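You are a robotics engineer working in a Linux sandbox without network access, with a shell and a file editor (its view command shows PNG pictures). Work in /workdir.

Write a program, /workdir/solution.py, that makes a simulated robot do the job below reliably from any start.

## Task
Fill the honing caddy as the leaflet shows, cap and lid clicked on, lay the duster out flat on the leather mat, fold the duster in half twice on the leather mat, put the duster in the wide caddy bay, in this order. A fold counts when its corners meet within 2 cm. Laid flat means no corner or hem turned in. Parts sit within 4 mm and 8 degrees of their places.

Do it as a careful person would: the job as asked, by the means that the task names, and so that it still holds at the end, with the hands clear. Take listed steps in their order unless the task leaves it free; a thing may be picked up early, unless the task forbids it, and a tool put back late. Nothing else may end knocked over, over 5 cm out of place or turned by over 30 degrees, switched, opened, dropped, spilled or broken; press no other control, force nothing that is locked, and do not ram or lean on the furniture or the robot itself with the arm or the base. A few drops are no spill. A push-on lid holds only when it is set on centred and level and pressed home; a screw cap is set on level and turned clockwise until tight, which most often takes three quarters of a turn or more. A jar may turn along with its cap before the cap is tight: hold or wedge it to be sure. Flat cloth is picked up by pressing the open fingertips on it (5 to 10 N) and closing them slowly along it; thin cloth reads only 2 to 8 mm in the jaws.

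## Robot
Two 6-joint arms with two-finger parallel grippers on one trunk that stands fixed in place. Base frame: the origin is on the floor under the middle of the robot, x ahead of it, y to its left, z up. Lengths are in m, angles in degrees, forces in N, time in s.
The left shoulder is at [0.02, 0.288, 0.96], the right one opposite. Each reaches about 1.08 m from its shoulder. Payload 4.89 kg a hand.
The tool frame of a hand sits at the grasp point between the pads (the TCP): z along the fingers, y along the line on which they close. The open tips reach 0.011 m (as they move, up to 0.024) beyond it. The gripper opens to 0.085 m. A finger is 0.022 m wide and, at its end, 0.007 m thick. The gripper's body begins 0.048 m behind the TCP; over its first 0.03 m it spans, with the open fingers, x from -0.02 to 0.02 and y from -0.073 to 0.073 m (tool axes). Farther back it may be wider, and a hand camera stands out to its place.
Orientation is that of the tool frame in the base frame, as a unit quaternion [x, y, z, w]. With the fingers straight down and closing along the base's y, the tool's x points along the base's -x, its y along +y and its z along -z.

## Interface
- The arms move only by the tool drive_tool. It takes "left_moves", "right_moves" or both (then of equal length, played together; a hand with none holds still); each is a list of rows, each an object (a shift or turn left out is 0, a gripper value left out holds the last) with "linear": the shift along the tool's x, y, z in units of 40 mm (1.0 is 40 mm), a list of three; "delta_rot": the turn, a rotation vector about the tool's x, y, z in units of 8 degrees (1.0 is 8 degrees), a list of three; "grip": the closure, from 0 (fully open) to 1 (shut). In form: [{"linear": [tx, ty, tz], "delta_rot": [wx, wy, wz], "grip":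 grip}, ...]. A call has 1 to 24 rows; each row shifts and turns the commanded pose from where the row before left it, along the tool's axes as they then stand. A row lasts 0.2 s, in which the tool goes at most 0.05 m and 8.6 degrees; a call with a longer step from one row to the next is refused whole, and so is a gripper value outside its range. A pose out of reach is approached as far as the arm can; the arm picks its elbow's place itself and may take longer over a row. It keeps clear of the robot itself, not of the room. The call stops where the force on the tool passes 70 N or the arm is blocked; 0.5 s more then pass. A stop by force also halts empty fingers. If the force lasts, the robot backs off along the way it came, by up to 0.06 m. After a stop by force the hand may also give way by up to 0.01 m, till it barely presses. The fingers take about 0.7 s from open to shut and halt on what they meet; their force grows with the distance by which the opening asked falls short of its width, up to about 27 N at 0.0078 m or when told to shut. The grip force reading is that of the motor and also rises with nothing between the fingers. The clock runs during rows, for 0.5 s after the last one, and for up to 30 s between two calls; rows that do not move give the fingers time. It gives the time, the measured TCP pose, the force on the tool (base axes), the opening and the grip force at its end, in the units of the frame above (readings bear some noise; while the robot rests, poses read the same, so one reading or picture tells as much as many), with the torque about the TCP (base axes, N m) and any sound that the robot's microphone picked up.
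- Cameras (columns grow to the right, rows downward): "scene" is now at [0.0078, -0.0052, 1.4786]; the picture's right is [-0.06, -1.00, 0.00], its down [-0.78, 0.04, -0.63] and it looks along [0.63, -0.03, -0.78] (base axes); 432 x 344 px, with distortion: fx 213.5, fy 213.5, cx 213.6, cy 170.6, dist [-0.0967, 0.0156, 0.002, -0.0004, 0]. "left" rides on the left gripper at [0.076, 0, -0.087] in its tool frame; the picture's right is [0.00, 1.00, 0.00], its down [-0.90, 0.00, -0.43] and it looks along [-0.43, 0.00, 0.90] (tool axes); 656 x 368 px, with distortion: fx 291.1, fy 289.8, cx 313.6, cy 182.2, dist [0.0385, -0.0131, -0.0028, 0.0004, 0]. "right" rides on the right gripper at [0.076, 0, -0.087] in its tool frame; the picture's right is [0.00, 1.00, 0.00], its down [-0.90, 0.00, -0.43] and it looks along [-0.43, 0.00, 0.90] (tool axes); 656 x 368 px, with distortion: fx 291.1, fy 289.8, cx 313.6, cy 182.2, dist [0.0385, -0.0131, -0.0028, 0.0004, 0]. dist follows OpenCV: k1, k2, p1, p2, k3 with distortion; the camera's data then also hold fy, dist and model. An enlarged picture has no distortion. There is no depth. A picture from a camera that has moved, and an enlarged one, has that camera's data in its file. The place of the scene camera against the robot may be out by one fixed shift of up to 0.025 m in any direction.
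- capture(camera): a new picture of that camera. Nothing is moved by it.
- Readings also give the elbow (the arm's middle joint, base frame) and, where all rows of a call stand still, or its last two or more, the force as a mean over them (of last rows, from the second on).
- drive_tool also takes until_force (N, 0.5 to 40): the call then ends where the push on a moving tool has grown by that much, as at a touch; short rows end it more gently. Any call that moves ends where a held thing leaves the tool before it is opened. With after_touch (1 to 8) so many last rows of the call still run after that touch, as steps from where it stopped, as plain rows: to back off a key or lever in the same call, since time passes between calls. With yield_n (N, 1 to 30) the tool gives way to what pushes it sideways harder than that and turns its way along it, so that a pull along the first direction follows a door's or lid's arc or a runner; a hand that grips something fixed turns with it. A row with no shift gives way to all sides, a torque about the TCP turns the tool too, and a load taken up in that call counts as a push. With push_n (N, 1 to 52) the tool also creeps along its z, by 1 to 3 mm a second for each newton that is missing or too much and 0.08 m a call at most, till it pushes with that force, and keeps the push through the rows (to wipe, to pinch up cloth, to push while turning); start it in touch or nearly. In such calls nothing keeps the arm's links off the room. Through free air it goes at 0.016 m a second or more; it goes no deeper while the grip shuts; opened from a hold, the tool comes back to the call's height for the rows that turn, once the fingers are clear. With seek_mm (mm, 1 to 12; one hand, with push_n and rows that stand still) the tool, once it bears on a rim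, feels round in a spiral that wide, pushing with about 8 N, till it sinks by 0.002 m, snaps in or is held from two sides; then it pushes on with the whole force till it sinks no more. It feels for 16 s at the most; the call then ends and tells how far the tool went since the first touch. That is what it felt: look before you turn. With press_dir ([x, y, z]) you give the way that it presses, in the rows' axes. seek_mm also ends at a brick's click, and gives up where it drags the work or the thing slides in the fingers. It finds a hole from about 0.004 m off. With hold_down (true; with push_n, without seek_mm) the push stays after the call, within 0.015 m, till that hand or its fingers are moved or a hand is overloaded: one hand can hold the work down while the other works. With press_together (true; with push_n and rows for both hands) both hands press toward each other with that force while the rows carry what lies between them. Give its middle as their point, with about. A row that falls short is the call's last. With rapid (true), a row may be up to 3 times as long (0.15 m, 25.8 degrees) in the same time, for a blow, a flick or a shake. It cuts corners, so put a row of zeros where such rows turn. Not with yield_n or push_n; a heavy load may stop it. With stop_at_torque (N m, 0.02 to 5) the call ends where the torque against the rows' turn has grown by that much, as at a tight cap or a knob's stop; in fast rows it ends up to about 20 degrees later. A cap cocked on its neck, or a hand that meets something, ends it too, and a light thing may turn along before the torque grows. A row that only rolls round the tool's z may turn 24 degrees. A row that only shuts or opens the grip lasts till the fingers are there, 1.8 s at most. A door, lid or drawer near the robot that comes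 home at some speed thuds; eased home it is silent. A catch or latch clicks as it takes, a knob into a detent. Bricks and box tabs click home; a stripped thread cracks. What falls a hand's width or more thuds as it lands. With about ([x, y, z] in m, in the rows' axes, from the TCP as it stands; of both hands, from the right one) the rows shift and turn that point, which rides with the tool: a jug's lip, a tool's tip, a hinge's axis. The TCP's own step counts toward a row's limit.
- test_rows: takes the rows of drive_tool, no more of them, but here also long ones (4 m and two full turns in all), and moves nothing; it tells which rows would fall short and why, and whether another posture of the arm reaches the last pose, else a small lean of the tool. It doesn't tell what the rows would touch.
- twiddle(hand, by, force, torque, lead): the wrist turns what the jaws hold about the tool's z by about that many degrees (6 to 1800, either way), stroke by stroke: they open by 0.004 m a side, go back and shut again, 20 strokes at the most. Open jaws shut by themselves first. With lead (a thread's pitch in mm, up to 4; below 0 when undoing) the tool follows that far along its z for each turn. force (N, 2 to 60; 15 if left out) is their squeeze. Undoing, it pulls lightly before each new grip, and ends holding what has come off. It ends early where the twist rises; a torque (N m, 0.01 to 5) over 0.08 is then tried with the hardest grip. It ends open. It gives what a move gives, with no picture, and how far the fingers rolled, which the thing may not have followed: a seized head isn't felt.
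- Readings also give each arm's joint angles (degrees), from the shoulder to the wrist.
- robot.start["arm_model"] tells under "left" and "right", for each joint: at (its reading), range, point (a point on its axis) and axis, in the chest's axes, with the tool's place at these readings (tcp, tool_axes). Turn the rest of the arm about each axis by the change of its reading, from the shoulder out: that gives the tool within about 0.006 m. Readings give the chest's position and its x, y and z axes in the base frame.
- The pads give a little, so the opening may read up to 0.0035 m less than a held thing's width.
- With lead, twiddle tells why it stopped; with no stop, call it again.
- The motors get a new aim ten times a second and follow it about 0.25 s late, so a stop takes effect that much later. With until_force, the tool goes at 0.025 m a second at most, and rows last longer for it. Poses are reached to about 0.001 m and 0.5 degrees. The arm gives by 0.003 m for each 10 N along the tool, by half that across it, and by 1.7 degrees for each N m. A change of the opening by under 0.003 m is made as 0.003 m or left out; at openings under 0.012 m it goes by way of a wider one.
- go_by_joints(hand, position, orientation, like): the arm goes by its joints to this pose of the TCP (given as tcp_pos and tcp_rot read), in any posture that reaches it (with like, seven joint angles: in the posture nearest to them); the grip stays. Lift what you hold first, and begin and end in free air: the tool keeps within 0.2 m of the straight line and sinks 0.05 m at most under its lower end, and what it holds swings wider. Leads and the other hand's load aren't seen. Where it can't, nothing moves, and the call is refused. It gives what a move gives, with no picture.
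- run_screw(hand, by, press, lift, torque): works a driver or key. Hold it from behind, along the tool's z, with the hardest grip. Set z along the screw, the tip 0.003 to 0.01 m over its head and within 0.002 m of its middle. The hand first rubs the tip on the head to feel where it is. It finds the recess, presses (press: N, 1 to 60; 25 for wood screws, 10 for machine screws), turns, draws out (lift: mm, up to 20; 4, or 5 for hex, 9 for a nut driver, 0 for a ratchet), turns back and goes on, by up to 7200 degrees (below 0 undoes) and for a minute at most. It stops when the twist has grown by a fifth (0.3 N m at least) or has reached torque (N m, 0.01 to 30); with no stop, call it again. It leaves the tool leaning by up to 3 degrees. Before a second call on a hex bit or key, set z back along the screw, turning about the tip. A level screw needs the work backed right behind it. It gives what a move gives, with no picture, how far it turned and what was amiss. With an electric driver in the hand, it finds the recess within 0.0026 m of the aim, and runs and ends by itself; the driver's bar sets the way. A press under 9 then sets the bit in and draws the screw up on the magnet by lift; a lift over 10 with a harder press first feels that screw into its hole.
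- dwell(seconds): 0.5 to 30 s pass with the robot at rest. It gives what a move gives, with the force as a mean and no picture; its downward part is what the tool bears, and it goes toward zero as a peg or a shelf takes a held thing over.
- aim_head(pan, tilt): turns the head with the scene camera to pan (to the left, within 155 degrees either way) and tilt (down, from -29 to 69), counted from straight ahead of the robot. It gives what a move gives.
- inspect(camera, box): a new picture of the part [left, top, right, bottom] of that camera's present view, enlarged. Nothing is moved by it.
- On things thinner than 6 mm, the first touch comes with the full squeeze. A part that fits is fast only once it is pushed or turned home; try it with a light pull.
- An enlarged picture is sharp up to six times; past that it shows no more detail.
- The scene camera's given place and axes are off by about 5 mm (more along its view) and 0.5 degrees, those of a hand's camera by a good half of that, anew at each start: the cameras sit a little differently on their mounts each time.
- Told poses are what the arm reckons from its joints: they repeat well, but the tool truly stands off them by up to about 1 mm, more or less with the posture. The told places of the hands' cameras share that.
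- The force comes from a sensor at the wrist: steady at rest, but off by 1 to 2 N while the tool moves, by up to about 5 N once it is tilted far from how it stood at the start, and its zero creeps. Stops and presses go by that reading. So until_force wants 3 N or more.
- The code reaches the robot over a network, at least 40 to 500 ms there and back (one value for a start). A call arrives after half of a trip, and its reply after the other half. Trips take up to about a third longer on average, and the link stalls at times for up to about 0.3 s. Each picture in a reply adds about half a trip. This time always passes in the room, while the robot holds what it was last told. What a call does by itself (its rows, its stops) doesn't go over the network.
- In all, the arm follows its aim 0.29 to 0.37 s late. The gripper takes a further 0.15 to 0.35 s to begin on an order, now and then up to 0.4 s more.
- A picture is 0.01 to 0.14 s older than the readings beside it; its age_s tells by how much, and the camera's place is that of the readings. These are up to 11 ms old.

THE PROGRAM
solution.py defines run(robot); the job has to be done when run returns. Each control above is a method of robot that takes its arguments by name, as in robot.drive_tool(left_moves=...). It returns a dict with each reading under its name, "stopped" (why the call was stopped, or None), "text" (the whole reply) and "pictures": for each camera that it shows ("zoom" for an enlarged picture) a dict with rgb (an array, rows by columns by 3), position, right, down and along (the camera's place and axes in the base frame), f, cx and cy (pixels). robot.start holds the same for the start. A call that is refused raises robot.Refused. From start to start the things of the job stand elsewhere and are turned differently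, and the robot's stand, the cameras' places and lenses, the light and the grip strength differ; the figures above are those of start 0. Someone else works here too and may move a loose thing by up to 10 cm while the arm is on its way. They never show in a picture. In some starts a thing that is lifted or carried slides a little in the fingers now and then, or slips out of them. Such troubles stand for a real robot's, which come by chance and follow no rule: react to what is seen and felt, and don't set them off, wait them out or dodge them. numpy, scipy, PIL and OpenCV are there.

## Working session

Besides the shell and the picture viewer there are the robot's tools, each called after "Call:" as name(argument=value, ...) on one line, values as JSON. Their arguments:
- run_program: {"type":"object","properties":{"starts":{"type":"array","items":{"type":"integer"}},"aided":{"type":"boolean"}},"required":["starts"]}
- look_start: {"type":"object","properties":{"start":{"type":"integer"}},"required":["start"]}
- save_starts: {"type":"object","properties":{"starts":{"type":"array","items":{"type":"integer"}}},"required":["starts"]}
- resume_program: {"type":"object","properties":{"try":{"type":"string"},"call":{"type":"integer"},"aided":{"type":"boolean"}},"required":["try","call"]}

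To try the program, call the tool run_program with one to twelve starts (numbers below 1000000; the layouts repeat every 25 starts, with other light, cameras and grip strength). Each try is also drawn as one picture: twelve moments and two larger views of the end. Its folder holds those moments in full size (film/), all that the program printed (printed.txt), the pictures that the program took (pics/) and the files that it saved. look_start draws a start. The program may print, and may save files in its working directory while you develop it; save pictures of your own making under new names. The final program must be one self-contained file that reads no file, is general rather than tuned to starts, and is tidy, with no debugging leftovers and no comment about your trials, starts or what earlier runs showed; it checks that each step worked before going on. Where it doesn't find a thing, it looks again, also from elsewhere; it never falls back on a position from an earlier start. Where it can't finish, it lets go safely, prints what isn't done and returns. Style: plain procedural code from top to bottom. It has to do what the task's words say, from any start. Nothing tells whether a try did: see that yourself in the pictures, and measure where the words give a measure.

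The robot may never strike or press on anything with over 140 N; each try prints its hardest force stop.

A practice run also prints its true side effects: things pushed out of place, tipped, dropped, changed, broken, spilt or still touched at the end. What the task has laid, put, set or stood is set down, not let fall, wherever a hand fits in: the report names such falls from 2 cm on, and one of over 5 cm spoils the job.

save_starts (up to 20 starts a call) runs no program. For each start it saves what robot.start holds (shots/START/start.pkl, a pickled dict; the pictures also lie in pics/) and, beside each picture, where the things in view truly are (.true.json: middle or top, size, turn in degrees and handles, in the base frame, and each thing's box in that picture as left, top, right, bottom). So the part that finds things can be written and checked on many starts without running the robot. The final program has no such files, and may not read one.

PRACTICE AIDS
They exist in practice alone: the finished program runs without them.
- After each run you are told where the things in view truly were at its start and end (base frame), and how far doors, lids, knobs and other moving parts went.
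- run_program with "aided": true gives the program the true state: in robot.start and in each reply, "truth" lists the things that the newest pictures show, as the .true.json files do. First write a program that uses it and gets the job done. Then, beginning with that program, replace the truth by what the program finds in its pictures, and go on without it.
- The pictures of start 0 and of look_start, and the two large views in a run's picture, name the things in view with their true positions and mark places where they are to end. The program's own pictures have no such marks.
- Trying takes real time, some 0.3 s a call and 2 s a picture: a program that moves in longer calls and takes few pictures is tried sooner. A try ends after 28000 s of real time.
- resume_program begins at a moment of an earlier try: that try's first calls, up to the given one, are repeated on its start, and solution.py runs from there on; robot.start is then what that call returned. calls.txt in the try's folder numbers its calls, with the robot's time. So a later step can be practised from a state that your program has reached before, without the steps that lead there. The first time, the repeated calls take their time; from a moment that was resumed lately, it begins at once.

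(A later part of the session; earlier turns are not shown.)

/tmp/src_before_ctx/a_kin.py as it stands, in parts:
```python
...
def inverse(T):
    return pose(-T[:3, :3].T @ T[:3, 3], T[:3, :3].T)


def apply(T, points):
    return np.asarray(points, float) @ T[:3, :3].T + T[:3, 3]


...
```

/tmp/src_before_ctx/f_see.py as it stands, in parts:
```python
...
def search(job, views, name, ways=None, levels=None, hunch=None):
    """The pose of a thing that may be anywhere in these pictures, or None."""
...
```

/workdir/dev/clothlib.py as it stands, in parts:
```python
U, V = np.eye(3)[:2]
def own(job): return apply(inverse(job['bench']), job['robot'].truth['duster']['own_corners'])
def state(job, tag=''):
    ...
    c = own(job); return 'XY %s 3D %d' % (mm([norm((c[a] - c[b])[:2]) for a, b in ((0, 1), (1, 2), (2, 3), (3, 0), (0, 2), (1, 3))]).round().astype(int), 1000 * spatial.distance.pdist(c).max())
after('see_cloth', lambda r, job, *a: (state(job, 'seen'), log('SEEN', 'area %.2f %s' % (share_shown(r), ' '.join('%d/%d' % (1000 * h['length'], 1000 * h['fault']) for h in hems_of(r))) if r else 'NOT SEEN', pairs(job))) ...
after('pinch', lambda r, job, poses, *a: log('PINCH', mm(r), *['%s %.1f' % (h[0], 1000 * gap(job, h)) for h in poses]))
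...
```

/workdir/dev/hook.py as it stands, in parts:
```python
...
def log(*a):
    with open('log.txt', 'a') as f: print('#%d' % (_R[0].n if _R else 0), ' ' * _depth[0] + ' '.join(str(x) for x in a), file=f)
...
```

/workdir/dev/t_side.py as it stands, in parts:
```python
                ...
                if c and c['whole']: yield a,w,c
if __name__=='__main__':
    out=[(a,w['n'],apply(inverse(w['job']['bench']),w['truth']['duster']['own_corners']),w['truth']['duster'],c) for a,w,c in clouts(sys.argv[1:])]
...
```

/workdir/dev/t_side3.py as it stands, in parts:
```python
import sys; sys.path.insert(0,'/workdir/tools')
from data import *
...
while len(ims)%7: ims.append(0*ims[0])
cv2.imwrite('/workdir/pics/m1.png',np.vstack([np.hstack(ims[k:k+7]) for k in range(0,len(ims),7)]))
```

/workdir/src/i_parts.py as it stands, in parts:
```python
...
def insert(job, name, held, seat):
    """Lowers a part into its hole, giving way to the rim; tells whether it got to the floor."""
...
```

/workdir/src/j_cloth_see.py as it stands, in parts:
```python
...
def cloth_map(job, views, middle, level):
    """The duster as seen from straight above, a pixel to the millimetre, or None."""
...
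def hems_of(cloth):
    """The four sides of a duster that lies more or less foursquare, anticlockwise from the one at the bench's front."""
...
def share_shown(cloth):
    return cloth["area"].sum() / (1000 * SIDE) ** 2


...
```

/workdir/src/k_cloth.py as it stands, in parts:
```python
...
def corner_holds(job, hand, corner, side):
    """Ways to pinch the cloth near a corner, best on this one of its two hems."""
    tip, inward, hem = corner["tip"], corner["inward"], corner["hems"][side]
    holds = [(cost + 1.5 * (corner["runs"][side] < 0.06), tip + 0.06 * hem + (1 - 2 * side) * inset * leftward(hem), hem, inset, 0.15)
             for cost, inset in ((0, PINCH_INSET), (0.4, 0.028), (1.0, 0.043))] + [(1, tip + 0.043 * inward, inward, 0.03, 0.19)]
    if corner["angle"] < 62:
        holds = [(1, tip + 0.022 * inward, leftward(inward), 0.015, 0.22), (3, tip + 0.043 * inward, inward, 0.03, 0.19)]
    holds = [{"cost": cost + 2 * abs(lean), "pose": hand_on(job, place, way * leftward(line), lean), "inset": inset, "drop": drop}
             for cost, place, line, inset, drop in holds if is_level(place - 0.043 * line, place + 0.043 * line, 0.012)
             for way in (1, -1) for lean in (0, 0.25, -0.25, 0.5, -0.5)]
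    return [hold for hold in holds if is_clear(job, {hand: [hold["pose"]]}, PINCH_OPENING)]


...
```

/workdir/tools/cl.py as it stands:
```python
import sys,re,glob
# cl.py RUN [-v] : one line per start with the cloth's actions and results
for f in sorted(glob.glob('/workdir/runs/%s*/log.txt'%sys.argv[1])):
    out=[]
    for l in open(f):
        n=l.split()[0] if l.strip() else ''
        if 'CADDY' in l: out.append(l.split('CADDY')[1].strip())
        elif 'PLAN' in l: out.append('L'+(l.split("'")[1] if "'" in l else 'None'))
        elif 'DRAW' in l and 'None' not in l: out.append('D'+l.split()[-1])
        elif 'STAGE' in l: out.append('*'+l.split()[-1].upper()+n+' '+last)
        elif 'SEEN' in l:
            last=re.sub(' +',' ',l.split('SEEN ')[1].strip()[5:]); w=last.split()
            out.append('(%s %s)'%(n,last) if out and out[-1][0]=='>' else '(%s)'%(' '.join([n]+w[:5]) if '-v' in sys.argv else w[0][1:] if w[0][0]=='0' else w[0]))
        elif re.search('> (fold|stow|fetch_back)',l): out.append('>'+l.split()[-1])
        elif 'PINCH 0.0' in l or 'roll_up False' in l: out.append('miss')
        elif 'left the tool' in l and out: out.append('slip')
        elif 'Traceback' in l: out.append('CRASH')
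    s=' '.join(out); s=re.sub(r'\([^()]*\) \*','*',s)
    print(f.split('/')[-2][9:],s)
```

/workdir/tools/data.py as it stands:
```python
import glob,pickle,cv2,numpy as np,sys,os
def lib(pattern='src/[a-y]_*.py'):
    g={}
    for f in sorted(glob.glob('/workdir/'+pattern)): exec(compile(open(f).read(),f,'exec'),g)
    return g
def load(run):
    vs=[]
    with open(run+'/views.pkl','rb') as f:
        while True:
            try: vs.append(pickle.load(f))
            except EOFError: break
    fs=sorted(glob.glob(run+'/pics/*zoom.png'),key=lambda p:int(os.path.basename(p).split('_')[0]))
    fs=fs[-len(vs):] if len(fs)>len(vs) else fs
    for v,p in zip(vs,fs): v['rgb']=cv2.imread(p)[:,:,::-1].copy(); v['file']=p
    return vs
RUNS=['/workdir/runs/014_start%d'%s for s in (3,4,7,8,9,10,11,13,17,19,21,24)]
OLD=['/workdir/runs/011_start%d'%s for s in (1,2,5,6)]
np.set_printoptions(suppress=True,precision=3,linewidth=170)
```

Call:
run_program(starts=[62,63,64,65,66,67,68,69,70,71,72,77], aided=true)

```text
start 62: the program ran to its end; ended at 1224 s after 604 calls; force stops 0; side effects: none; picture: runs/050_start62/film.png
truly, at the start (base frame, m): honing caddy middle [0.808, -0.246, 0.755], turned -43.0 degrees; coarse bench stone middle [0.536, -0.167, 0.761], turned 134.0 degrees; coarse slip stone middle [0.742, -0.39, 0.746], turned -135.0 degrees; medium bench stone middle [0.614, -0.256, 0.761], turned -42.0 degrees; medium slip stone middle [0.705, -0.419, 0.746], turned 0.0 degrees; fine bench stone middle [0.984, -0.519, 0.761], turned -104.0 degrees; fine slip stone middle [0.589, -0.313, 0.746], turned 0.0 degrees; brass wire brush middle [0.876, -0.518, 0.746], turned -149.0 degrees; honing oil bottle middle [0.932, -0.598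, 0.79], turned -168.0 degrees; polishing paste pot middle [1.092, -0.37, 0.764], turned 76.0 degrees; nozzle cap middle [0.552, -0.098, 0.754], turned -91.0 degrees; paste pot lid middle [0.498, -0.204, 0.746], turned -36.0 degrees; duster middle [0.397, -0.06, 0.755], its own corners [[0.501, -0.1, 0.747], [0.452, -0.127, 0.745], [0.266, -0.019, 0.741], [0.458, 0.005, 0.741]], 38% lying open; leather mat top [0.651, 0.092, 0.743], turned -45.0 degrees; wide caddy bay top [0.754, -0.196, 0.748], turned -43.0 degrees
truly, at the end (base frame, m): honing caddy middle [0.808, -0.246, 0.755], turned -43.0 degrees; coarse bench stone middle [0.862, -0.329, 0.769], turned 138.0 degrees; coarse slip stone middle [0.849, -0.262, 0.785], turned -42.0 degrees; medium bench stone middle [0.842, -0.352, 0.769], turned -43.0 degrees; medium slip stone middle [0.877, -0.287, 0.785], turned -43.0 degrees; fine bench stone middle [0.821, -0.375, 0.769], turned -43.0 degrees; fine slip stone middle [0.904, -0.312, 0.785], turned -43.0 degrees; brass wire brush middle [0.876, -0.518, 0.746], turned -149.0 degrees; honing oil bottle middle [0.932, -0.598, 0.79], turned -168.0 degrees; polishing paste pot middle [1.092, -0.37, 0.764], turned 76.0 degrees; nozzle cap middle [0.552, -0.098, 0.754], turned -91.0 degrees; paste pot lid middle [0.498, -0.204, 0.746], turned -36.0 degrees; duster middle [0.657, 0.071, 0.745], its own corners [[0.483, 0.07, 0.746], [0.655, 0.238, 0.744], [0.829, 0.07, 0.75], [0.658, -0.1, 0.752]], 99% lying open; leather mat top [0.651, 0.092, 0.743], turned -45.0 degrees; wide caddy bay top [0.754, -0.196, 0.748], turned -43.0 degrees
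Not done: brush in its place, pot in its place, bottle in its place, lid in its place, cap in its place, duster laid flat, duster folded once, duster folded twice, duster put in the bay.
calls 604 real 2854 cpu 55

start 63: the program ran to its end; ended at 1400 s after 686 calls; force stops 0; side effects: none; picture: runs/050_start63/film.png
truly, at the start (base frame, m): honing caddy middle [0.832, -0.305, 0.755], turned -46.0 degrees; coarse bench stone middle [0.728, -0.406, 0.761], turned -35.0 degrees; coarse slip stone middle [0.78, -0.553, 0.746], turned 0.0 degrees; medium bench stone middle [0.619, -0.315, 0.761], turned -62.0 degrees; medium slip stone middle [0.697, -0.487, 0.746], turned -135.0 degrees; fine bench stone middle [0.929, -0.658, 0.761], turned 23.0 degrees; fine slip stone middle [0.592, -0.369, 0.746], turned 0.0 degrees; brass wire brush middle [0.856, -0.595, 0.746], turned -150.0 degrees; honing oil bottle middle [1.01, -0.445, 0.79], turned 79.0 degrees; polishing paste pot middle [1.114, -0.439, 0.764], turned 141.0 degrees; nozzle cap middle [0.544, -0.188, 0.754], turned -105.0 degrees; paste pot lid middle [0.472, -0.234, 0.746], turned -147.0 degrees; duster middle [0.411, -0.122, 0.756], its own corners [[0.515, -0.157, 0.741], [0.457, -0.202, 0.744], [0.289, -0.079, 0.741], [0.465, -0.052, 0.741]], 37% lying open; leather mat top [0.651, 0.021, 0.743], turned -45.0 degrees; wide caddy bay top [0.781, -0.252, 0.748], turned -46.0 degrees
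truly, at the end (base frame, m): honing caddy middle [0.832, -0.305, 0.755], turned -46.0 degrees; coarse bench stone middle [0.882, -0.391, 0.769], turned -46.0 degrees; coarse slip stone middle [0.873, -0.324, 0.785], turned -46.0 degrees; medium bench stone middle [0.86, -0.412, 0.769], turned -46.0 degrees; medium slip stone middle [0.9, -0.349, 0.785], turned -45.0 degrees; fine bench stone middle [0.838, -0.435, 0.769], turned -46.0 degrees; fine slip stone middle [0.925, -0.376, 0.785], turned -45.0 degrees; brass wire brush middle [0.856, -0.595, 0.746], turned -150.0 degrees; honing oil bottle middle [1.01, -0.445, 0.79], turned 79.0 degrees; polishing paste pot middle [0.567, -0.264, 0.764], turned 122.0 degrees; nozzle cap middle [0.542, -0.19, 0.754], turned -104.0 degrees; paste pot lid middle [0.472, -0.234, 0.746], turned -147.0 degrees; duster middle [0.648, 0.016, 0.745], its own corners [[0.818, 0.017, 0.746], [0.648, 0.187, 0.744], [0.476, 0.016, 0.746], [0.648, -0.157, 0.744]], 99% lying open; leather mat top [0.651, 0.021, 0.743], turned -45.0 degrees; wide caddy bay top [0.781, -0.252, 0.748], turned -46.0 degrees
Not done: brush in its place, pot in its place, bottle in its place, lid in its place, cap in its place, duster laid flat, duster folded once, duster folded twice, duster put in the bay.
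calls 686 real 4107 cpu 74

start 64: the program ran to its end; ended at 821 s after 456 calls; force stops 0; side effects: none; picture: runs/050_start64/film.png
truly, at the start (base frame, m): honing caddy middle [0.85, -0.24, 0.755], turned -48.0 degrees; coarse bench stone middle [0.739, -0.349, 0.761], turned -49.0 degrees; coarse slip stone middle [0.747, -0.462, 0.746], turned 0.0 degrees; medium bench stone middle [0.588, -0.216, 0.761], turned 113.0 degrees; medium slip stone middle [0.669, -0.351, 0.746], turned 0.0 degrees; fine bench stone middle [0.827, -0.445, 0.761], turned -32.0 degrees; fine slip stone middle [0.564, -0.302, 0.746], turned 0.0 degrees; brass wire brush middle [0.939, -0.498, 0.746], turned -122.0 degrees; honing oil bottle middle [1.042, -0.505, 0.79], turned 45.0 degrees; polishing paste pot middle [1.094, -0.358, 0.764], turned -153.0 degrees; nozzle cap middle [0.46, -0.152, 0.754], turned 11.0 degrees; paste pot lid middle [0.505, -0.242, 0.746], turned -138.0 degrees; duster middle [0.407, -0.051, 0.756], its own corners [[0.516, -0.069, 0.756], [0.466, -0.117, 0.741], [0.282, -0.015, 0.741], [0.459, 0.016, 0.741]], 35% lying open; leather mat top [0.651, 0.092, 0.743], turned -45.0 degrees; wide caddy bay top [0.801, -0.185, 0.748], turned -48.0 degrees
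truly, at the end (base frame, m): honing caddy middle [0.85, -0.24, 0.755], turned -48.0 degrees; coarse bench stone middle [0.896, -0.329, 0.769], turned -48.0 degrees; coarse slip stone middle [0.891, -0.26, 0.785], turned -49.0 degrees; medium bench stone middle [0.874, -0.349, 0.769], turned 132.0 degrees; medium slip stone middle [0.915, -0.287, 0.785], turned -48.0 degrees; fine bench stone middle [0.85, -0.369, 0.769], turned -48.0 degrees; fine slip stone middle [0.94, -0.316, 0.785], turned -48.0 degrees; brass wire brush middle [0.965, -0.343, 0.802], turned 42.0 degrees; honing oil bottle middle [0.941, -0.235, 0.798], turned 89.0 degrees; polishing paste pot middle [0.99, -0.29, 0.772], turned -122.0 degrees; nozzle cap middle [0.941, -0.235, 0.842], turned -110.0 degrees; paste pot lid middle [0.99, -0.29, 0.795], turned -94.0 degrees; duster middle [0.81, -0.181, 0.752], its own corners [[0.894, -0.177, 0.751], [0.882, -0.194, 0.749], [0.888, -0.183, 0.749], [0.895, -0.178, 0.749]], 26% lying open; leather mat top [0.651, 0.092, 0.743], turned -45.0 degrees; wide caddy bay top [0.801, -0.185, 0.748], turned -48.0 degrees
Done.
calls 456 real 2070 cpu 34

start 65: the program ran to its end; ended at 965 s after 534 calls; force stops 0; side effects: none; picture: runs/050_start65/film.png
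truly, at the start (base frame, m): honing caddy middle [0.826, -0.239, 0.755], turned -48.0 degrees; coarse bench stone middle [0.544, -0.221, 0.761], turned -140.0 degrees; coarse slip stone middle [0.766, -0.404, 0.746], turned -172.0 degrees; medium bench stone middle [0.657, -0.287, 0.761], turned -41.0 degrees; medium slip stone middle [0.665, -0.381, 0.746], turned 0.0 degrees; fine bench stone middle [1.016, -0.404, 0.761], turned 35.0 degrees; fine slip stone middle [0.57, -0.306, 0.746], turned -135.0 degrees; brass wire brush middle [0.884, -0.503, 0.746], turned -129.0 degrees; honing oil bottle middle [0.93, -0.613, 0.79], turned 21.0 degrees; polishing paste pot middle [1.086, -0.453, 0.764], turned -102.0 degrees; nozzle cap middle [0.506, -0.2, 0.754], turned 114.0 degrees; paste pot lid middle [0.575, -0.12, 0.746], turned 41.0 degrees; duster middle [0.405, -0.055, 0.753], its own corners [[0.515, -0.086, 0.752], [0.456, -0.127, 0.741], [0.302, -0.011, 0.741], [0.431, 0.073, 0.741]], 47% lying open; leather mat top [0.651, 0.092, 0.743], turned -45.0 degrees; wide caddy bay top [0.777, -0.184, 0.748], turned -48.0 degrees
truly, at the end (base frame, m): honing caddy middle [0.906, -0.421, 0.755], turned -97.0 degrees; coarse bench stone middle [0.871, -0.514, 0.769], turned 83.0 degrees; coarse slip stone middle [0.918, -0.465, 0.785], turned -97.0 degrees; medium bench stone middle [0.84, -0.51, 0.769], turned -97.0 degrees; medium slip stone middle [0.914, -0.502, 0.785], turned -97.0 degrees; fine bench stone middle [0.809, -0.506, 0.769], turned -97.0 degrees; fine slip stone middle [0.909, -0.538, 0.785], turned -97.0 degrees; brass wire brush middle [0.904, -0.575, 0.802], turned -7.0 degrees; honing oil bottle middle [1.074, -0.768, 0.761], turned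 -28.0 degrees; polishing paste pot middle [0.961, -0.56, 0.772], turned 146.0 degrees; nozzle cap middle [0.506, -0.2, 0.754], turned 114.0 degrees; paste pot lid middle [0.575, -0.12, 0.746], turned 41.0 degrees; duster middle [0.922, -0.354, 0.753], its own corners [[0.966, -0.408, 0.752], [0.966, -0.409, 0.761], [0.972, -0.423, 0.749], [0.979, -0.413, 0.749]], 28% lying open; leather mat top [0.651, 0.092, 0.743], turned -45.0 degrees; wide caddy bay top [0.916, -0.348, 0.748], turned -97.0 degrees
Not done: bottle in its place, lid in its place, cap in its place.
calls 534 real 2054 cpu 49

start 66: the program ran to its end; ended at 1481 s after 688 calls; force stops 0; side effects: none; picture: runs/050_start66/film.png
truly, at the start (base frame, m): honing caddy middle [0.839, -0.248, 0.755], turned -46.0 degrees; coarse bench stone middle [0.734, -0.361, 0.761], turned -53.0 degrees; coarse slip stone middle [0.782, -0.47, 0.746], turned 0.0 degrees; medium bench stone middle [0.598, -0.156, 0.761], turned -90.0 degrees; medium slip stone middle [0.711, -0.395, 0.746], turned -135.0 degrees; fine bench stone middle [0.951, -0.537, 0.761], turned -156.0 degrees; fine slip stone middle [0.573, -0.267, 0.746], turned 0.0 degrees; brass wire brush middle [0.889, -0.523, 0.746], turned -134.0 degrees; honing oil bottle middle [1.075, -0.331, 0.79], turned -12.0 degrees; polishing paste pot middle [1.102, -0.45, 0.764], turned 150.0 degrees; nozzle cap middle [0.644, -0.4, 0.754], turned -138.0 degrees; paste pot lid middle [0.472, -0.213, 0.746], turned 116.0 degrees; duster middle [0.421, -0.048, 0.754], its own corners [[0.529, -0.089, 0.749], [0.482, -0.117, 0.744], [0.306, -0.001, 0.741], [0.477, 0.046, 0.741]], 41% lying open; leather mat top [0.651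, 0.092, 0.743], turned -45.0 degrees; wide caddy bay top [0.787, -0.195, 0.748], turned -46.0 degrees
truly, at the end (base frame, m): honing caddy middle [0.839, -0.248, 0.755], turned -46.0 degrees; coarse bench stone middle [0.888, -0.334, 0.769], turned -46.0 degrees; coarse slip stone middle [0.88, -0.266, 0.785], turned -46.0 degrees; medium bench stone middle [0.866, -0.356, 0.769], turned 134.0 degrees; medium slip stone middle [0.906, -0.293, 0.785], turned -45.0 degrees; fine bench stone middle [0.845, -0.378, 0.769], turned 134.0 degrees; fine slip stone middle [0.932, -0.32, 0.785], turned -46.0 degrees; brass wire brush middle [0.889, -0.523, 0.746], turned -134.0 degrees; honing oil bottle middle [1.075, -0.331, 0.79], turned -12.0 degrees; polishing paste pot middle [1.102, -0.45, 0.764], turned 150.0 degrees; nozzle cap middle [0.644, -0.4, 0.754], turned -138.0 degrees; paste pot lid middle [0.472, -0.213, 0.746], turned 116.0 degrees; duster middle [0.663, 0.041, 0.745], its own corners [[0.662, -0.133, 0.751], [0.499, 0.049, 0.744], [0.662, 0.208, 0.751], [0.833, 0.04, 0.747]], 97% lying open; leather mat top [0.651, 0.092, 0.743], turned -45.0 degrees; wide caddy bay top [0.787, -0.195, 0.748], turned -46.0 degrees
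Not done: brush in its place, pot in its place, bottle in its place, lid in its place, cap in its place, duster laid flat, duster folded once, duster folded twice, duster put in the bay.
calls 688 real 4527 cpu 70

start 67: the program ran to its end; ended at 1554 s after 724 calls; force stops 0; side effects: none; picture: runs/050_start67/film.png
truly, at the start (base frame, m): honing caddy middle [0.871, -0.188, 0.755], turned -50.0 degrees; coarse bench stone middle [0.829, -0.404, 0.761], turned -53.0 degrees; coarse slip stone middle [0.813, -0.444, 0.746], turned 0.0 degrees; medium bench stone middle [0.591, -0.135, 0.761], turned -57.0 degrees; medium slip stone middle [0.734, -0.37, 0.746], turned 0.0 degrees; fine bench stone middle [1.075, -0.477, 0.761], turned -176.0 degrees; fine slip stone middle [0.586, -0.228, 0.746], turned 0.0 degrees; brass wire brush middle [0.983, -0.416, 0.746], turned -139.0 degrees; honing oil bottle middle [0.974, -0.527, 0.79], turned -170.0 degrees; polishing paste pot middle [1.1, -0.324, 0.764], turned -33.0 degrees; nozzle cap middle [0.779, -0.304, 0.754], turned 24.0 degrees; paste pot lid middle [0.497, -0.153, 0.746], turned -93.0 degrees; duster middle [0.414, -0.007, 0.752], its own corners [[0.529, -0.042, 0.751], [0.479, -0.072, 0.748], [0.299, 0.025, 0.741], [0.437, 0.116, 0.741]], 46% lying open; leather mat top [0.686, 0.127, 0.743], turned -45.0 degrees; wide caddy bay top [0.824, -0.132, 0.748], turned -50.0 degrees
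truly, at the end (base frame, m): honing caddy middle [0.859, -0.198, 0.755], turned -56.0 degrees; coarse bench stone middle [0.895, -0.291, 0.769], turned -55.0 degrees; coarse slip stone middle [0.896, -0.223, 0.785], turned -55.0 degrees; medium bench stone middle [0.87, -0.309, 0.769], turned -56.0 degrees; medium slip stone middle [0.918, -0.254, 0.785], turned -55.0 degrees; fine bench stone middle [0.842, -0.327, 0.769], turned 124.0 degrees; fine slip stone middle [0.939, -0.284, 0.785], turned 34.0 degrees; brass wire brush middle [0.96, -0.316, 0.802], turned 35.0 degrees; honing oil bottle middle [0.951, -0.205, 0.798], turned -129.0 degrees; nozzle cap middle [0.951, -0.205, 0.842], turned -1.0 degrees; paste pot lid middle [0.993, -0.266, 0.795], turned -68.0 degrees; duster middle [0.629, 0.063, 0.745], its own corners [[0.456, 0.065, 0.741], [0.621, -0.109, 0.748], [0.796, 0.063, 0.754], [0.636, 0.232, 0.744]], 97% lying open; leather mat top [0.686, 0.127, 0.743], turned -45.0 degrees; wide caddy bay top [0.818, -0.138, 0.748], turned -56.0 degrees
Not done: duster laid flat, duster folded once, duster folded twice, duster put in the bay.
calls 724 real 4088 cpu 53

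start 68: the program ran to its end; ended at 1303 s after 613 calls; force stops 0; side effects: none; picture: runs/050_start68/film.png
truly, at the start (base frame, m): honing caddy middle [0.856, -0.212, 0.755], turned -45.0 degrees; coarse bench stone middle [0.763, -0.329, 0.761], turned 123.0 degrees; coarse slip stone middle [0.824, -0.475, 0.746], turned 0.0 degrees; medium bench stone middle [0.68, -0.24, 0.761], turned -56.0 degrees; medium slip stone middle [0.708, -0.357, 0.746], turned 0.0 degrees; fine bench stone middle [1.047, -0.471, 0.761], turned -115.0 degrees; fine slip stone middle [0.578, -0.224, 0.746], turned -135.0 degrees; brass wire brush middle [0.917, -0.509, 0.746], turned -134.0 degrees; honing oil bottle middle [1.004, -0.412, 0.79], turned 52.0 degrees; polishing paste pot middle [0.84, -0.4, 0.764], turned -144.0 degrees; nozzle cap middle [0.528, -0.098, 0.754], turned 30.0 degrees; paste pot lid middle [0.609, -0.118, 0.746], turned 40.0 degrees; duster middle [0.436, -0.021, 0.756], its own corners [[0.541, -0.039, 0.744], [0.492, -0.069, 0.745], [0.296, -0.003, 0.741], [0.5, 0.065, 0.741]], 40% lying open; leather mat top [0.686, 0.127, 0.743], turned -45.0 degrees; wide caddy bay top [0.804, -0.16, 0.748], turned -45.0 degrees
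truly, at the end (base frame, m): honing caddy middle [0.856, -0.212, 0.755], turned -45.0 degrees; coarse bench stone middle [0.908, -0.297, 0.769], turned 135.0 degrees; coarse slip stone middle [0.898, -0.23, 0.785], turned -45.0 degrees; medium bench stone middle [0.885, -0.32, 0.769], turned -45.0 degrees; medium slip stone middle [0.924, -0.256, 0.785], turned -45.0 degrees; fine bench stone middle [0.864, -0.342, 0.769], turned 135.0 degrees; fine slip stone middle [0.95, -0.283, 0.785], turned -45.0 degrees; brass wire brush middle [0.977, -0.309, 0.802], turned 45.0 degrees; honing oil bottle middle [0.946, -0.202, 0.798], turned 92.0 degrees; nozzle cap middle [0.946, -0.202, 0.842], turned -58.0 degrees; paste pot lid middle [0.999, -0.254, 0.795], turned 78.0 degrees; duster middle [0.663, 0.125, 0.745], its own corners [[0.656, -0.044, 0.744], [0.492, 0.133, 0.744], [0.668, 0.291, 0.744], [0.832, 0.125, 0.744]], 96% lying open; leather mat top [0.686, 0.127, 0.743], turned -45.0 degrees; wide caddy bay top [0.804, -0.16, 0.748], turned -45.0 degrees
Not done: duster laid flat, duster folded once, duster folded twice, duster put in the bay.
calls 613 real 3124 cpu 42

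start 69: the program ran to its end; ended at 1202 s after 664 calls; force stops 0; side effects: none; picture: runs/050_start69/film.png
truly, at the start (base frame, m): honing caddy middle [0.833, -0.243, 0.755], turned -41.0 degrees; coarse bench stone middle [0.651, -0.277, 0.761], turned 135.0 degrees; coarse slip stone middle [0.8, -0.476, 0.746], turned 0.0 degrees; medium bench stone middle [0.531, -0.281, 0.761], turned 140.0 degrees; medium slip stone middle [0.731, -0.41, 0.746], turned -135.0 degrees; fine bench stone middle [1.078, -0.452, 0.761], turned 147.0 degrees; fine slip stone middle [0.601, -0.274, 0.746], turned -135.0 degrees; brass wire brush middle [0.899, -0.515, 0.746], turned -115.0 degrees; honing oil bottle middle [0.941, -0.583, 0.79], turned 46.0 degrees; polishing paste pot middle [1.118, -0.39, 0.764], turned 153.0 degrees; nozzle cap middle [0.578, -0.132, 0.754], turned 49.0 degrees; paste pot lid middle [0.49, -0.153, 0.746], turned -44.0 degrees; duster middle [0.405, -0.039, 0.753], its own corners [[0.51, -0.092, 0.755], [0.456, -0.127, 0.743], [0.29, 0.002, 0.741], [0.45, 0.073, 0.742]], 47% lying open; leather mat top [0.651, 0.092, 0.743], turned -45.0 degrees; wide caddy bay top [0.777, -0.195, 0.748], turned -41.0 degrees
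truly, at the end (base frame, m): honing caddy middle [0.833, -0.243, 0.755], turned -41.0 degrees; coarse bench stone middle [0.891, -0.324, 0.769], turned 140.0 degrees; coarse slip stone middle [0.876, -0.257, 0.785], turned -40.0 degrees; medium bench stone middle [0.87, -0.348, 0.769], turned 139.0 degrees; medium slip stone middle [0.904, -0.281, 0.785], turned -40.0 degrees; fine bench stone middle [0.851, -0.372, 0.769], turned 140.0 degrees; fine slip stone middle [0.932, -0.306, 0.785], turned -41.0 degrees; brass wire brush middle [0.959, -0.33, 0.802], turned 49.0 degrees; honing oil bottle middle [0.922, -0.226, 0.798], turned 115.0 degrees; nozzle cap middle [0.922, -0.226, 0.842], turned 36.0 degrees; paste pot lid middle [0.978, -0.274, 0.795], turned 32.0 degrees; duster middle [0.656, 0.043, 0.751], its own corners [[0.589, 0.185, 0.744], [0.646, 0.09, 0.749], [0.728, -0.041, 0.744], [0.752, 0.068, 0.744]], 43% lying open; leather mat top [0.651, 0.092, 0.743], turned -45.0 degrees; wide caddy bay top [0.777, -0.195, 0.748], turned -41.0 degrees
Not done: duster laid flat, duster folded once, duster folded twice, duster put in the bay.
calls 664 real 3605 cpu 47

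start 70: the program ran to its end; ended at 1828 s after 911 calls; force stops 0; side effects: caddy oil cap on the floor; picture: runs/050_start70/film.png
truly, at the start (base frame, m): honing caddy middle [0.878, -0.186, 0.755], turned -45.0 degrees; coarse bench stone middle [0.792, -0.283, 0.761], turned -45.0 degrees; coarse slip stone middle [0.828, -0.393, 0.746], turned -135.0 degrees; medium bench stone middle [0.663, -0.058, 0.761], turned -52.0 degrees; medium slip stone middle [0.762, -0.317, 0.746], turned 0.0 degrees; fine bench stone middle [1.024, -0.553, 0.761], turned 132.0 degrees; fine slip stone middle [0.636, -0.191, 0.746], turned -135.0 degrees; brass wire brush middle [0.995, -0.409, 0.746], turned -118.0 degrees; honing oil bottle middle [1.111, -0.326, 0.79], turned 69.0 degrees; polishing paste pot middle [1.091, -0.419, 0.764], turned 80.0 degrees; nozzle cap middle [0.692, -0.271, 0.754], turned 142.0 degrees; paste pot lid middle [0.595, -0.108, 0.746], turned 159.0 degrees; duster middle [0.484, 0.018, 0.756], its own corners [[0.586, -0.007, 0.751], [0.532, -0.054, 0.747], [0.348, 0.036, 0.741], [0.535, 0.134, 0.746]], 45% lying open; leather mat top [0.721, 0.162, 0.743], turned -45.0 degrees; wide caddy bay top [0.826, -0.134, 0.748], turned -45.0 degrees
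truly, at the end (base frame, m): honing caddy middle [0.867, -0.196, 0.755], turned -51.0 degrees; coarse bench stone middle [0.909, -0.287, 0.769], turned -51.0 degrees; coarse slip stone middle [0.906, -0.218, 0.785], turned -51.0 degrees; medium bench stone middle [0.885, -0.306, 0.769], turned -51.0 degrees; medium slip stone middle [0.929, -0.248, 0.785], turned -51.0 degrees; fine bench stone middle [0.859, -0.325, 0.769], turned 129.0 degrees; fine slip stone middle [0.952, -0.276, 0.785], turned -51.0 degrees; brass wire brush middle [0.976, -0.305, 0.802], turned 39.0 degrees; honing oil bottle middle [0.957, -0.195, 0.798], turned -3.0 degrees; nozzle cap middle [0.529, -0.259, 0.008], turned -65.0 degrees; paste pot lid middle [1.003, -0.252, 0.795], turned -171.0 degrees; duster middle [0.665, 0.183, 0.748], its own corners [[0.526, 0.237, 0.741], [0.646, 0.054, 0.759], [0.831, 0.181, 0.744], [0.69, 0.314, 0.754]], 75% lying open; leather mat top [0.721, 0.162, 0.743], turned -45.0 degrees; wide caddy bay top [0.821, -0.139, 0.748], turned -51.0 degrees
Not done: cap in its place, duster laid flat, duster folded once, duster folded twice, duster put in the bay.
calls 911 real 4102 cpu 64

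start 71: the program ran to its end; ended at 1666 s after 796 calls; force stops 0; side effects: none; picture: runs/050_start71/film.png
truly, at the start (base frame, m): honing caddy middle [0.913, -0.161, 0.755], turned -49.0 degrees; coarse bench stone middle [0.823, -0.306, 0.761], turned -58.0 degrees; coarse slip stone middle [0.905, -0.4, 0.746], turned 27.0 degrees; medium bench stone middle [0.69, -0.165, 0.761], turned 136.0 degrees; medium slip stone middle [0.735, -0.292, 0.746], turned 0.0 degrees; fine bench stone middle [0.913, -0.502, 0.761], turned -42.0 degrees; fine slip stone middle [0.661, -0.23, 0.746], turned 0.0 degrees; brass wire brush middle [0.963, -0.44, 0.746], turned -127.0 degrees; honing oil bottle middle [1.136, -0.364, 0.79], turned 115.0 degrees; polishing paste pot middle [1.067, -0.464, 0.764], turned 77.0 degrees; nozzle cap middle [0.444, -0.045, 0.754], turned 63.0 degrees; paste pot lid middle [0.619, -0.1, 0.746], turned 143.0 degrees; duster middle [0.48, 0.039, 0.753], its own corners [[0.59, 0.007, 0.756], [0.534, -0.037, 0.743], [0.37, 0.089, 0.742], [0.54, 0.102, 0.741]], 39% lying open; leather mat top [0.721, 0.162, 0.743], turned -45.0 degrees; wide caddy bay top [0.865, -0.106, 0.748], turned -49.0 degrees
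truly, at the end (base frame, m): honing caddy middle [0.881, -0.183, 0.755], turned -65.0 degrees; coarse bench stone middle [0.902, -0.281, 0.769], turned -65.0 degrees; coarse slip stone middle [0.915, -0.214, 0.785], turned -64.0 degrees; medium bench stone middle [0.873, -0.294, 0.769], turned 115.0 degrees; medium slip stone middle [0.931, -0.247, 0.785], turned 25.0 degrees; fine bench stone middle [0.844, -0.307, 0.769], turned -65.0 degrees; fine slip stone middle [0.947, -0.281, 0.785], turned 26.0 degrees; brass wire brush middle [0.962, -0.314, 0.802], turned 26.0 degrees; honing oil bottle middle [0.971, -0.204, 0.798], turned 125.0 degrees; nozzle cap middle [0.971, -0.204, 0.842], turned -2.0 degrees; paste pot lid middle [1.0, -0.271, 0.795], turned 167.0 degrees; duster middle [0.701, 0.151, 0.745], its own corners [[0.697, 0.323, 0.748], [0.859, 0.155, 0.752], [0.706, -0.024, 0.748], [0.54, 0.146, 0.753]], 100% lying open; leather mat top [0.721, 0.162, 0.743], turned -45.0 degrees; wide caddy bay top [0.85, -0.116, 0.748], turned -65.0 degrees
Not done: duster laid flat, duster folded once, duster folded twice, duster put in the bay.
calls 796 real 4192 cpu 60

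start 72: the program ran to its end; ended at 2016 s after 1057 calls; force stops 0; side effects: none; picture: runs/050_start72/film.png
truly, at the start (base frame, m): honing caddy middle [0.846, -0.213, 0.755], turned -44.0 degrees; coarse bench stone middle [0.766, -0.35, 0.761], turned -44.0 degrees; coarse slip stone middle [0.842, -0.447, 0.746], turned 0.0 degrees; medium bench stone middle [0.666, -0.223, 0.761], turned -44.0 degrees; medium slip stone middle [0.693, -0.32, 0.746], turned -135.0 degrees; fine bench stone middle [0.72, -0.392, 0.761], turned 136.0 degrees; fine slip stone middle [0.605, -0.259, 0.746], turned 45.0 degrees; brass wire brush middle [0.974, -0.482, 0.746], turned -132.0 degrees; honing oil bottle middle [1.122, -0.404, 0.79], turned -95.0 degrees; polishing paste pot middle [1.045, -0.341, 0.764], turned -26.0 degrees; nozzle cap middle [0.612, -0.128, 0.754], turned 59.0 degrees; paste pot lid middle [0.569, -0.162, 0.746], turned -42.0 degrees; duster middle [0.439, 0.0, 0.754], its own corners [[0.549, -0.026, 0.754], [0.486, -0.068, 0.741], [0.297, 0.005, 0.747], [0.471, 0.101, 0.741]], 43% lying open; leather mat top [0.686, 0.127, 0.743], turned -45.0 degrees; wide caddy bay top [0.793, -0.162, 0.748], turned -44.0 degrees
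truly, at the end (base frame, m): honing caddy middle [0.908, -0.261, 0.755], turned -62.0 degrees; coarse bench stone middle [0.932, -0.358, 0.769], turned -62.0 degrees; coarse slip stone middle [0.943, -0.29, 0.785], turned -62.0 degrees; medium bench stone middle [0.905, -0.372, 0.769], turned -62.0 degrees; medium slip stone middle [0.96, -0.322, 0.785], turned -62.0 degrees; fine bench stone middle [0.877, -0.387, 0.769], turned 118.0 degrees; fine slip stone middle [0.978, -0.355, 0.785], turned -62.0 degrees; brass wire brush middle [0.995, -0.388, 0.802], turned 28.0 degrees; honing oil bottle middle [0.901, -0.155, 0.798], turned 150.0 degrees; nozzle cap middle [0.984, -0.276, 0.762], turned 90.0 degrees; paste pot lid middle [1.032, -0.343, 0.795], turned -30.0 degrees; duster middle [0.698, 0.111, 0.744], its own corners [[0.7, 0.282, 0.744], [0.538, 0.111, 0.752], [0.697, -0.063, 0.747], [0.871, 0.109, 0.744]], 99% lying open; leather mat top [0.686, 0.127, 0.743], turned -45.0 degrees; wide caddy bay top [0.874, -0.196, 0.748], turned -62.0 degrees
Not done: cap in its place, duster laid flat, duster folded once, duster folded twice, duster put in the bay.
calls 1057 real 3620 cpu 72

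start 77: the program ran to its end; ended at 1176 s after 601 calls; force stops 1, the hardest at 70 N; side effects: none; picture: runs/050_start77/film.png
truly, at the start (base frame, m): honing caddy middle [0.893, -0.218, 0.755], turned 134.0 degrees; coarse bench stone middle [0.785, -0.323, 0.761], turned -52.0 degrees; coarse slip stone middle [0.838, -0.469, 0.746], turned 0.0 degrees; medium bench stone middle [0.552, -0.223, 0.761], turned -42.0 degrees; medium slip stone middle [0.759, -0.384, 0.746], turned 0.0 degrees; fine bench stone middle [0.711, -0.392, 0.761], turned -48.0 degrees; fine slip stone middle [0.647, -0.116, 0.746], turned 45.0 degrees; brass wire brush middle [0.976, -0.434, 0.746], turned -125.0 degrees; honing oil bottle middle [1.073, -0.441, 0.79], turned 107.0 degrees; polishing paste pot middle [1.023, -0.535, 0.764], turned -127.0 degrees; nozzle cap middle [0.58, -0.086, 0.754], turned 7.0 degrees; paste pot lid middle [0.683, -0.234, 0.746], turned -64.0 degrees; duster middle [0.473, -0.036, 0.758], its own corners [[0.577, -0.062, 0.754], [0.516, -0.1, 0.75], [0.368, 0.012, 0.741], [0.538, 0.022, 0.741]], 35% lying open; leather mat top [0.686, 0.127, 0.743], turned -45.0 degrees; wide caddy bay top [0.944, -0.271, 0.748], turned 134.0 degrees
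truly, at the end (base frame, m): honing caddy middle [0.893, -0.218, 0.755], turned 134.0 degrees; coarse bench stone middle [0.843, -0.132, 0.769], turned -46.0 degrees; coarse slip stone middle [0.851, -0.2, 0.785], turned 44.0 degrees; medium bench stone middle [0.864, -0.11, 0.769], turned -46.0 degrees; medium slip stone middle [0.826, -0.173, 0.785], turned 44.0 degrees; fine bench stone middle [0.887, -0.089, 0.769], turned -45.0 degrees; fine slip stone middle [0.8, -0.147, 0.785], turned 44.0 degrees; brass wire brush middle [0.774, -0.12, 0.802], turned -47.0 degrees; honing oil bottle middle [0.802, -0.228, 0.798], turned 154.0 degrees; polishing paste pot middle [0.752, -0.176, 0.772], turned -95.0 degrees; nozzle cap middle [0.802, -0.228, 0.842], turned 61.0 degrees; paste pot lid middle [0.752, -0.176, 0.795], turned -82.0 degrees; duster middle [0.657, 0.132, 0.745], its own corners [[0.828, 0.128, 0.744], [0.649, -0.022, 0.753], [0.496, 0.145, 0.744], [0.655, 0.301, 0.748]], 94% lying open; leather mat top [0.686, 0.127, 0.743], turned -45.0 degrees; wide caddy bay top [0.944, -0.271, 0.748], turned 134.0 degrees
Not done: duster laid flat, duster folded once, duster folded twice, duster put in the bay.
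calls 601 real 2988 cpu 41
```

```bash
cd /workdir && python tools/cl.py 050
```

```text
62 False real 487 (.32) L+1 (.66) L+1 slip (.76) D-u105 (1.00) D+u62 (1.02) D+v21 *FLAT#314 1.02 244/3 245/6 242/4 243/8 XY [243 245 246 245 351 341] 3D 351 >fold_once slip (.51) L-1 (.56) L+1 (.82) D-u107 (1.00) D+u61 (1.02) D-u58 (1.01) D+u52 *FLAT#437 1.03 241/1 242/5 248/6 246/4 XY [241 243 247 242 347 341] 3D 347 >fold_once (#457 0.48 103/3 245/5 121/6 241/26 XY [241 9 248 2 247 243] 3D 248) L-1 (.67) L+1 (.93) D+u36 (1.00) D-u68 (1.04) D-v56 (1.03) D+v57 (1.03) D+u33 (1.01) L-1 (.94) D+u58
63 False real 395 (.35) L-1 (.23) L+1 slip miss (.28) L+1 slip (.43) L-1 (.26) L+1 (.36) L-1 (.32) L+1 (.55) L-1 slip (.58) L-1 miss (.46) L-1 (.65) L+1 (.81) D-v92 (.71) L-1 slip (.82) D+u84 (.96) D-v39 (.99) D+v64 (1.01) D-u39 *FLAT#592 1.03 243/4 244/4 240/6 242/6 XY [241 244 244 244 345 343] 3D 345 >fold_once (#611 0.47 119/2 246/7 93/7 248/21 XY [ 2 244 2 244 246 242] 3D 246) L+1 (.91) L-1 (.91) D+u61 (1.00) D-u24
64 True real 557 (.31) L-1 (.54) L-1 (.56) L+1 (.62) L-1 (.96) D+u59 (.97) D-u51 *FLAT#394 1.02 243/3 242/4 244/3 245/3 XY [245 245 243 247 348 345] 3D 348 >fold_once *ONCE#413 0.50 119/5 243/5 118/6 237/5 XY [248 3 242 3 245 245] 3D 248 >fold_again slip *TWICE#436 0.25 121/4 113/4 117/5 119/3 XY [6 4 9 3 6 9] 3D 9 >stow slip *BAY#455 0.25 115/8 122/6 115/3 116/3 XY [21 12 9 1 8 21] 3D 20
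65 False real 525 (.44) L-1 slip (.76) D+u83 (.93) D+v81 (.98) D-v60 (.97) D+v52 (1.01) D-v56 (.98) L+1 (.88) D+v109 (.99) D-u34 (1.00) D-v51 (.97) D+v59 (1.01) D-v55 (.98) L+1 (.92) D-u59 *FLAT#470 1.02 242/5 238/3 244/8 244/5 XY [243 245 245 238 348 339] 3D 348 >fold_once slip *ONCE#491 0.52 120/4 243/6 121/4 244/3 XY [ 1 246 5 242 246 242] 3D 246 >fold_again *TWICE#514 0.25 123/6 120/2 119/3 114/4 XY [10 16 5 8 13 12] 3D 19 >stow *BAY#533 0.27 111/7 132/13 116/8 121/2 XY [ 1 15 12 14 16 14] 3D 19
66 False real 424 (.38) L-1 (.75) L+1 (.79) L-1 slip (.74) D-v25 (.88) D-u70 (.96) D+u104 (1.00) D+v54 (1.01) D+u20 *FLAT#338 1.00 239/8 242/9 246/3 238/6 XY [240 241 238 248 338 346] 3D 346 >fold_once *ONCE#357 0.50 114/3 245/6 116/6 240/4 XY [246 5 240 2 241 245] 3D 246 >fold_again slip *TWICE#380 0.26 117/2 126/7 113/8 120/3 XY [ 8 22 12 3 14 11] 3D 21 >stow (#399 0.24 108/23 134/13 115/8 104/2 XY [15 13 27 25 7 39] 3D 38) L+1 (.35) L-1 (.36) L-1 (.50) L+1 slip (.58) L+1 (.48) L-1 (.42) L+1 (.39) L-1 (.74) L+1 (.63) L-1 (.79) D+u95
67 True real 643 (.43) L-1 (.73) L+1 (.68) L-1 (.83) D+u78 (.98) D+v33 (.99) D-v20 (1.01) D-u66 *FLAT#405 1.03 242/4 246/2 243/5 241/3 XY [245 243 243 248 348 344] 3D 348 >fold_once *ONCE#424 0.51 118/6 247/6 116/4 244/6 XY [ 4 245 1 248 248 244] 3D 248 >fold_again *TWICE#447 0.25 121/3 118/3 118/4 117/1 XY [19 11 0 11 11 11] 3D 19 >stow miss (.21) L+1 (.35) L-1 (.62) L+1 (.70) L-1 (.69) L+1 (.90) D-u109 (.99) D+u66 *FLAT#626 1.03 242/2 245/2 244/4 246/4 XY [244 248 246 244 347 347] 3D 347 >fold_once slip (.50) L-1 (.76) D+u81 (.77) L+1 slip (.95) D-v94
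68 True real 484 (.37) L-1 (.60) L-1 slip (.90) D-v29 (.96) D+v54 *FLAT#288 1.01 240/2 248/3 240/7 244/3 XY [240 246 241 246 345 343] 3D 345 >fold_once (#310 0.50 116/4 246/11 120/9 240/10 XY [ 10 241 28 243 232 253] 3D 253) L-1 (.71) L+1 (.96) D+v15 (.99) D-v9 (1.02) D+u22 (1.01) L-1 (.82) D+u75 (.89) D+u54 (.93) D+v50 (1.01) D-v27 (1.01) D-u33 *FLAT#488 1.02 238/6 244/3 241/5 241/8 XY [238 246 245 242 338 349] 3D 349 >fold_once (#507 0.50 97/10 247/23 117/12 237/15 XY [ 11 246 22 238 257 227] 3D 256) L-1 (.61) L+1 (.90) D-v57 (.98) D+v85 (1.01) L-1
69 True real 476 (.44) L-1 (.79) D+u102 (.95) D+v70 (1.00) D-v59 (.99) D-u46 (.99) D+v57 (1.02) L+1 (.82) D-u122 (1.00) D+v4 (1.00) D-v12 (1.00) L+1 (.94) D-u110 (.97) D+u96 *FLAT#442 1.03 242/4 244/3 246/5 240/5 XY [242 239 245 242 344 341] 3D 344 >fold_once *ONCE#461 0.51 117/3 244/6 119/5 242/2 XY [ 2 240 1 241 241 240] 3D 241 >fold_again slip (.26) L-1 (.24) L-1 (.19) L+1 (.22) L-1 (.31) L+1 (.32) L+1 miss (.30) L+1
70 False real 1045 (.41) L-1 (.86) D+u83 (1.00) D-u7 (.97) D+v51 (1.01) D+v40 *FLAT#523 1.00 238/7 243/7 243/8 245/3 XY [245 239 242 244 349 337] 3D 349 >fold_once (#546 0.51 109/15 245/9 114/15 229/8 XY [243 16 248 21 259 233] 3D 258) L+1 (.38) L-1 (.52) L+1 (.57) L-1 (.71) L+1 (.47) L-1 (.39) L+1 (.60) L-1 (.64) L+1 (.79) D-u140 (.98) D-v21 (1.00) D+v26 (1.00) L-1 (.79) D+v42 (.83) D+v68 (.86) L-1
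71 True real 703 (.36) L-1 (.39) L+1 (.32) L+1 (.44) L+1 (.40) L+1 (.33) L+1 (.27) L+1 slip (.40) L-1 (.50) L+1 (.66) L-1 (.79) D-v10 (.82) D+u87 (.85) L+1 slip (.81) L-1 (.81) D+u77 (.96) D+v53 (1.00) L+1 (.78) D-u130 (.96) D-v92 (.98) D+v123 (1.01) D+u94 (1.02) D-v44
72 False real 1689 (.40) L-1 (.70) L+1 (.94) D-u73 (1.02) D+u33 *FLAT#775 1.02 244/3 243/2 242/4 242/5 XY [245 245 246 244 348 345] 3D 348 >fold_once slip slip (.48) L-1 slip (.66) L+1 (.98) D+u32 (1.00) D+v10 (.99) D-v34 (1.00) D+v22 (1.00) L-1 slip (.73) D+u68 (.88) D-u92 (.91) D+u50 (1.01) D+v35 (1.03) D-v10 (1.03) L+1 slip (.95) D-v31 (.98) D-u89 (.99) D+u88 (1.02) D+v23
77 True real 419 (.31) L-1 (.36) L+1 (.47) L-1 slip slip (.84) D+v56 (.87) D+u106 (.97) D+v75 (.98) L+1 (.87) D+v24 (.93) D-u58 (.94) D+u58 (1.01) D-v12 *FLAT#395 1.01 240/8 243/8 235/7 242/9 XY [238 241 242 243 347 334] 3D 347 >fold_once *ONCE#414 0.51 117/3 243/6 114/8 241/5 XY [ 25 231 17 243 254 221] 3D 253 >fold_again (#437 0.25 118/6 120/13 103/8 117/11 XY [26 26 18 14 12 12] 3D 29) L-1 (.29) L+1 (.66) L-1 slip (.84) D-v80 (.88) D+v67 (.90) D-v65 (.97) D+u46 (1.01) D-u22 (1.02) L-1
```

```bash
cd /workdir && cat > tools/maps.py <<'E'
import sys; sys.path.insert(0,'/workdir/tools')
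from data import *
import re,glob
globals().update(lib())
# maps.py RUN : caches the cloth maps of a run in /tmp/maps_RUN.pkl ; import for show()
def build(run):
    out=[]
    for d in sorted(glob.glob('/workdir/runs/%s_*'%run)):
        vs=[v for v in load(d) if 'see_cloth' in v['by']]; L=[l for l in open(d+'/log.txt') if l[0]=='#']; act=''
        for l in L:
            n=int(l.split()[0][1:])
            if 'PLAN' in l: act='L'+(l.split("'")[1] if "'" in l else 'N')
            elif 'DRAW' in l and 'None' not in l: act='D'+l.split()[-1]
            elif re.search('> (fold|stow|fetch_back)',l): act=l.split()[-1]
            elif 'left the tool' in l: act+='!'
            elif 'STAGE' in l: out[-1]['ok']=True
            elif 'SEEN area' in l:
                pair=[v for v in vs if v['n']<=n][-2:]; v=pair[-1]; job=v['job']; t=v['truth'].get('duster'); own=apply(inverse(job['bench']),t['own_corners']) if t else np.zeros((4,3))
                mid=(job['cloth near'].min(0)+job['cloth near'].max(0))/2
                c=cloth_map(job,pair,mid,{'fold_o':.005,'fold_a':.008}.get(act[:6],.013 if act[:4]=='stow' else .003))
                if c: c['shade']=c['shade'].astype(np.float32)
                out.append(dict(start=int(d.split('start')[1]),n=n,act=act,own=own,t=t,c=c,ok=False,job=job))
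    pickle.dump(out,open('/tmp/maps_%s.pkl'%run,'wb'))
def maps(run): return [m for m in pickle.load(open('/tmp/maps_%s.pkl'%run,'rb')) if m['c']]
def tile(m,k=.62,R=150,hems=True):
    c=m['c']; mid=(c['rim'].min(0)+c['rim'].max(0))/2; x,y=((mid-c['origin'])[:2]*1000).astype(int)+200
    sh=c['shade'].mean(0); sh=sh-np.median(sh[c['area']]); im=np.pad(np.clip(140+250*sh,20,255)*c['area'],200)[y-R:y+R,x-R:x+R][::-1]
    im=cv2.cvtColor(cv2.resize(im.astype(np.uint8),None,fx=k,fy=k,interpolation=cv2.INTER_AREA),cv2.COLOR_GRAY2BGR)
    P=lambda p:(int(((p[0]-mid[0])*1000+R)*k),int((R-(p[1]-mid[1])*1000)*k))
    cv2.rectangle(im,P((-.153,-.153)),P((.153,.153)),(0,90,160),1)
    for h in hems_of(c) if hems else ():
        x,y=P(h['ends'].mean(0)-h['outward']*.03); cv2.putText(im,'%d/%d'%(1000*h['length'],1000*h['fault']),(x-20,y+4),0,.34,(0,255,255),1)
    for j,p in enumerate(m['own']): cv2.circle(im,P(p),3,[(0,0,255),(255,0,0),(0,255,0),(255,255,255)][j],1)
    cv2.putText(im,'%d #%d %s %.2f%s'%(m['start'],m['n'],m['act'],share_shown(c),' OK'*m['ok']),(2,9),0,.34,(255,255,255),1); m['P']=P
    return im
def sheet(ims,cols):
    ims=list(ims)
    while len(ims)%cols: ims.append(0*ims[0])
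    cv2.imwrite('/workdir/pics/m1.png',np.vstack([np.hstack(ims[k:k+cols]) for k in range(0,len(ims),cols)]))
if __name__=='__main__': build(sys.argv[1])
E
time python tools/maps.py 050 && cd tools && python - <<'E'
from maps import *
M=[m for m in maps('050') if share_shown(m['c'])>=.965 and m['start'] in (62,65,68,69,72)]
print(len(M)); sheet([tile(m) for m in M][:48],8)
E
```

```text
53
real	0m58.288s
user	0m54.903s
sys	0m4.622s
```

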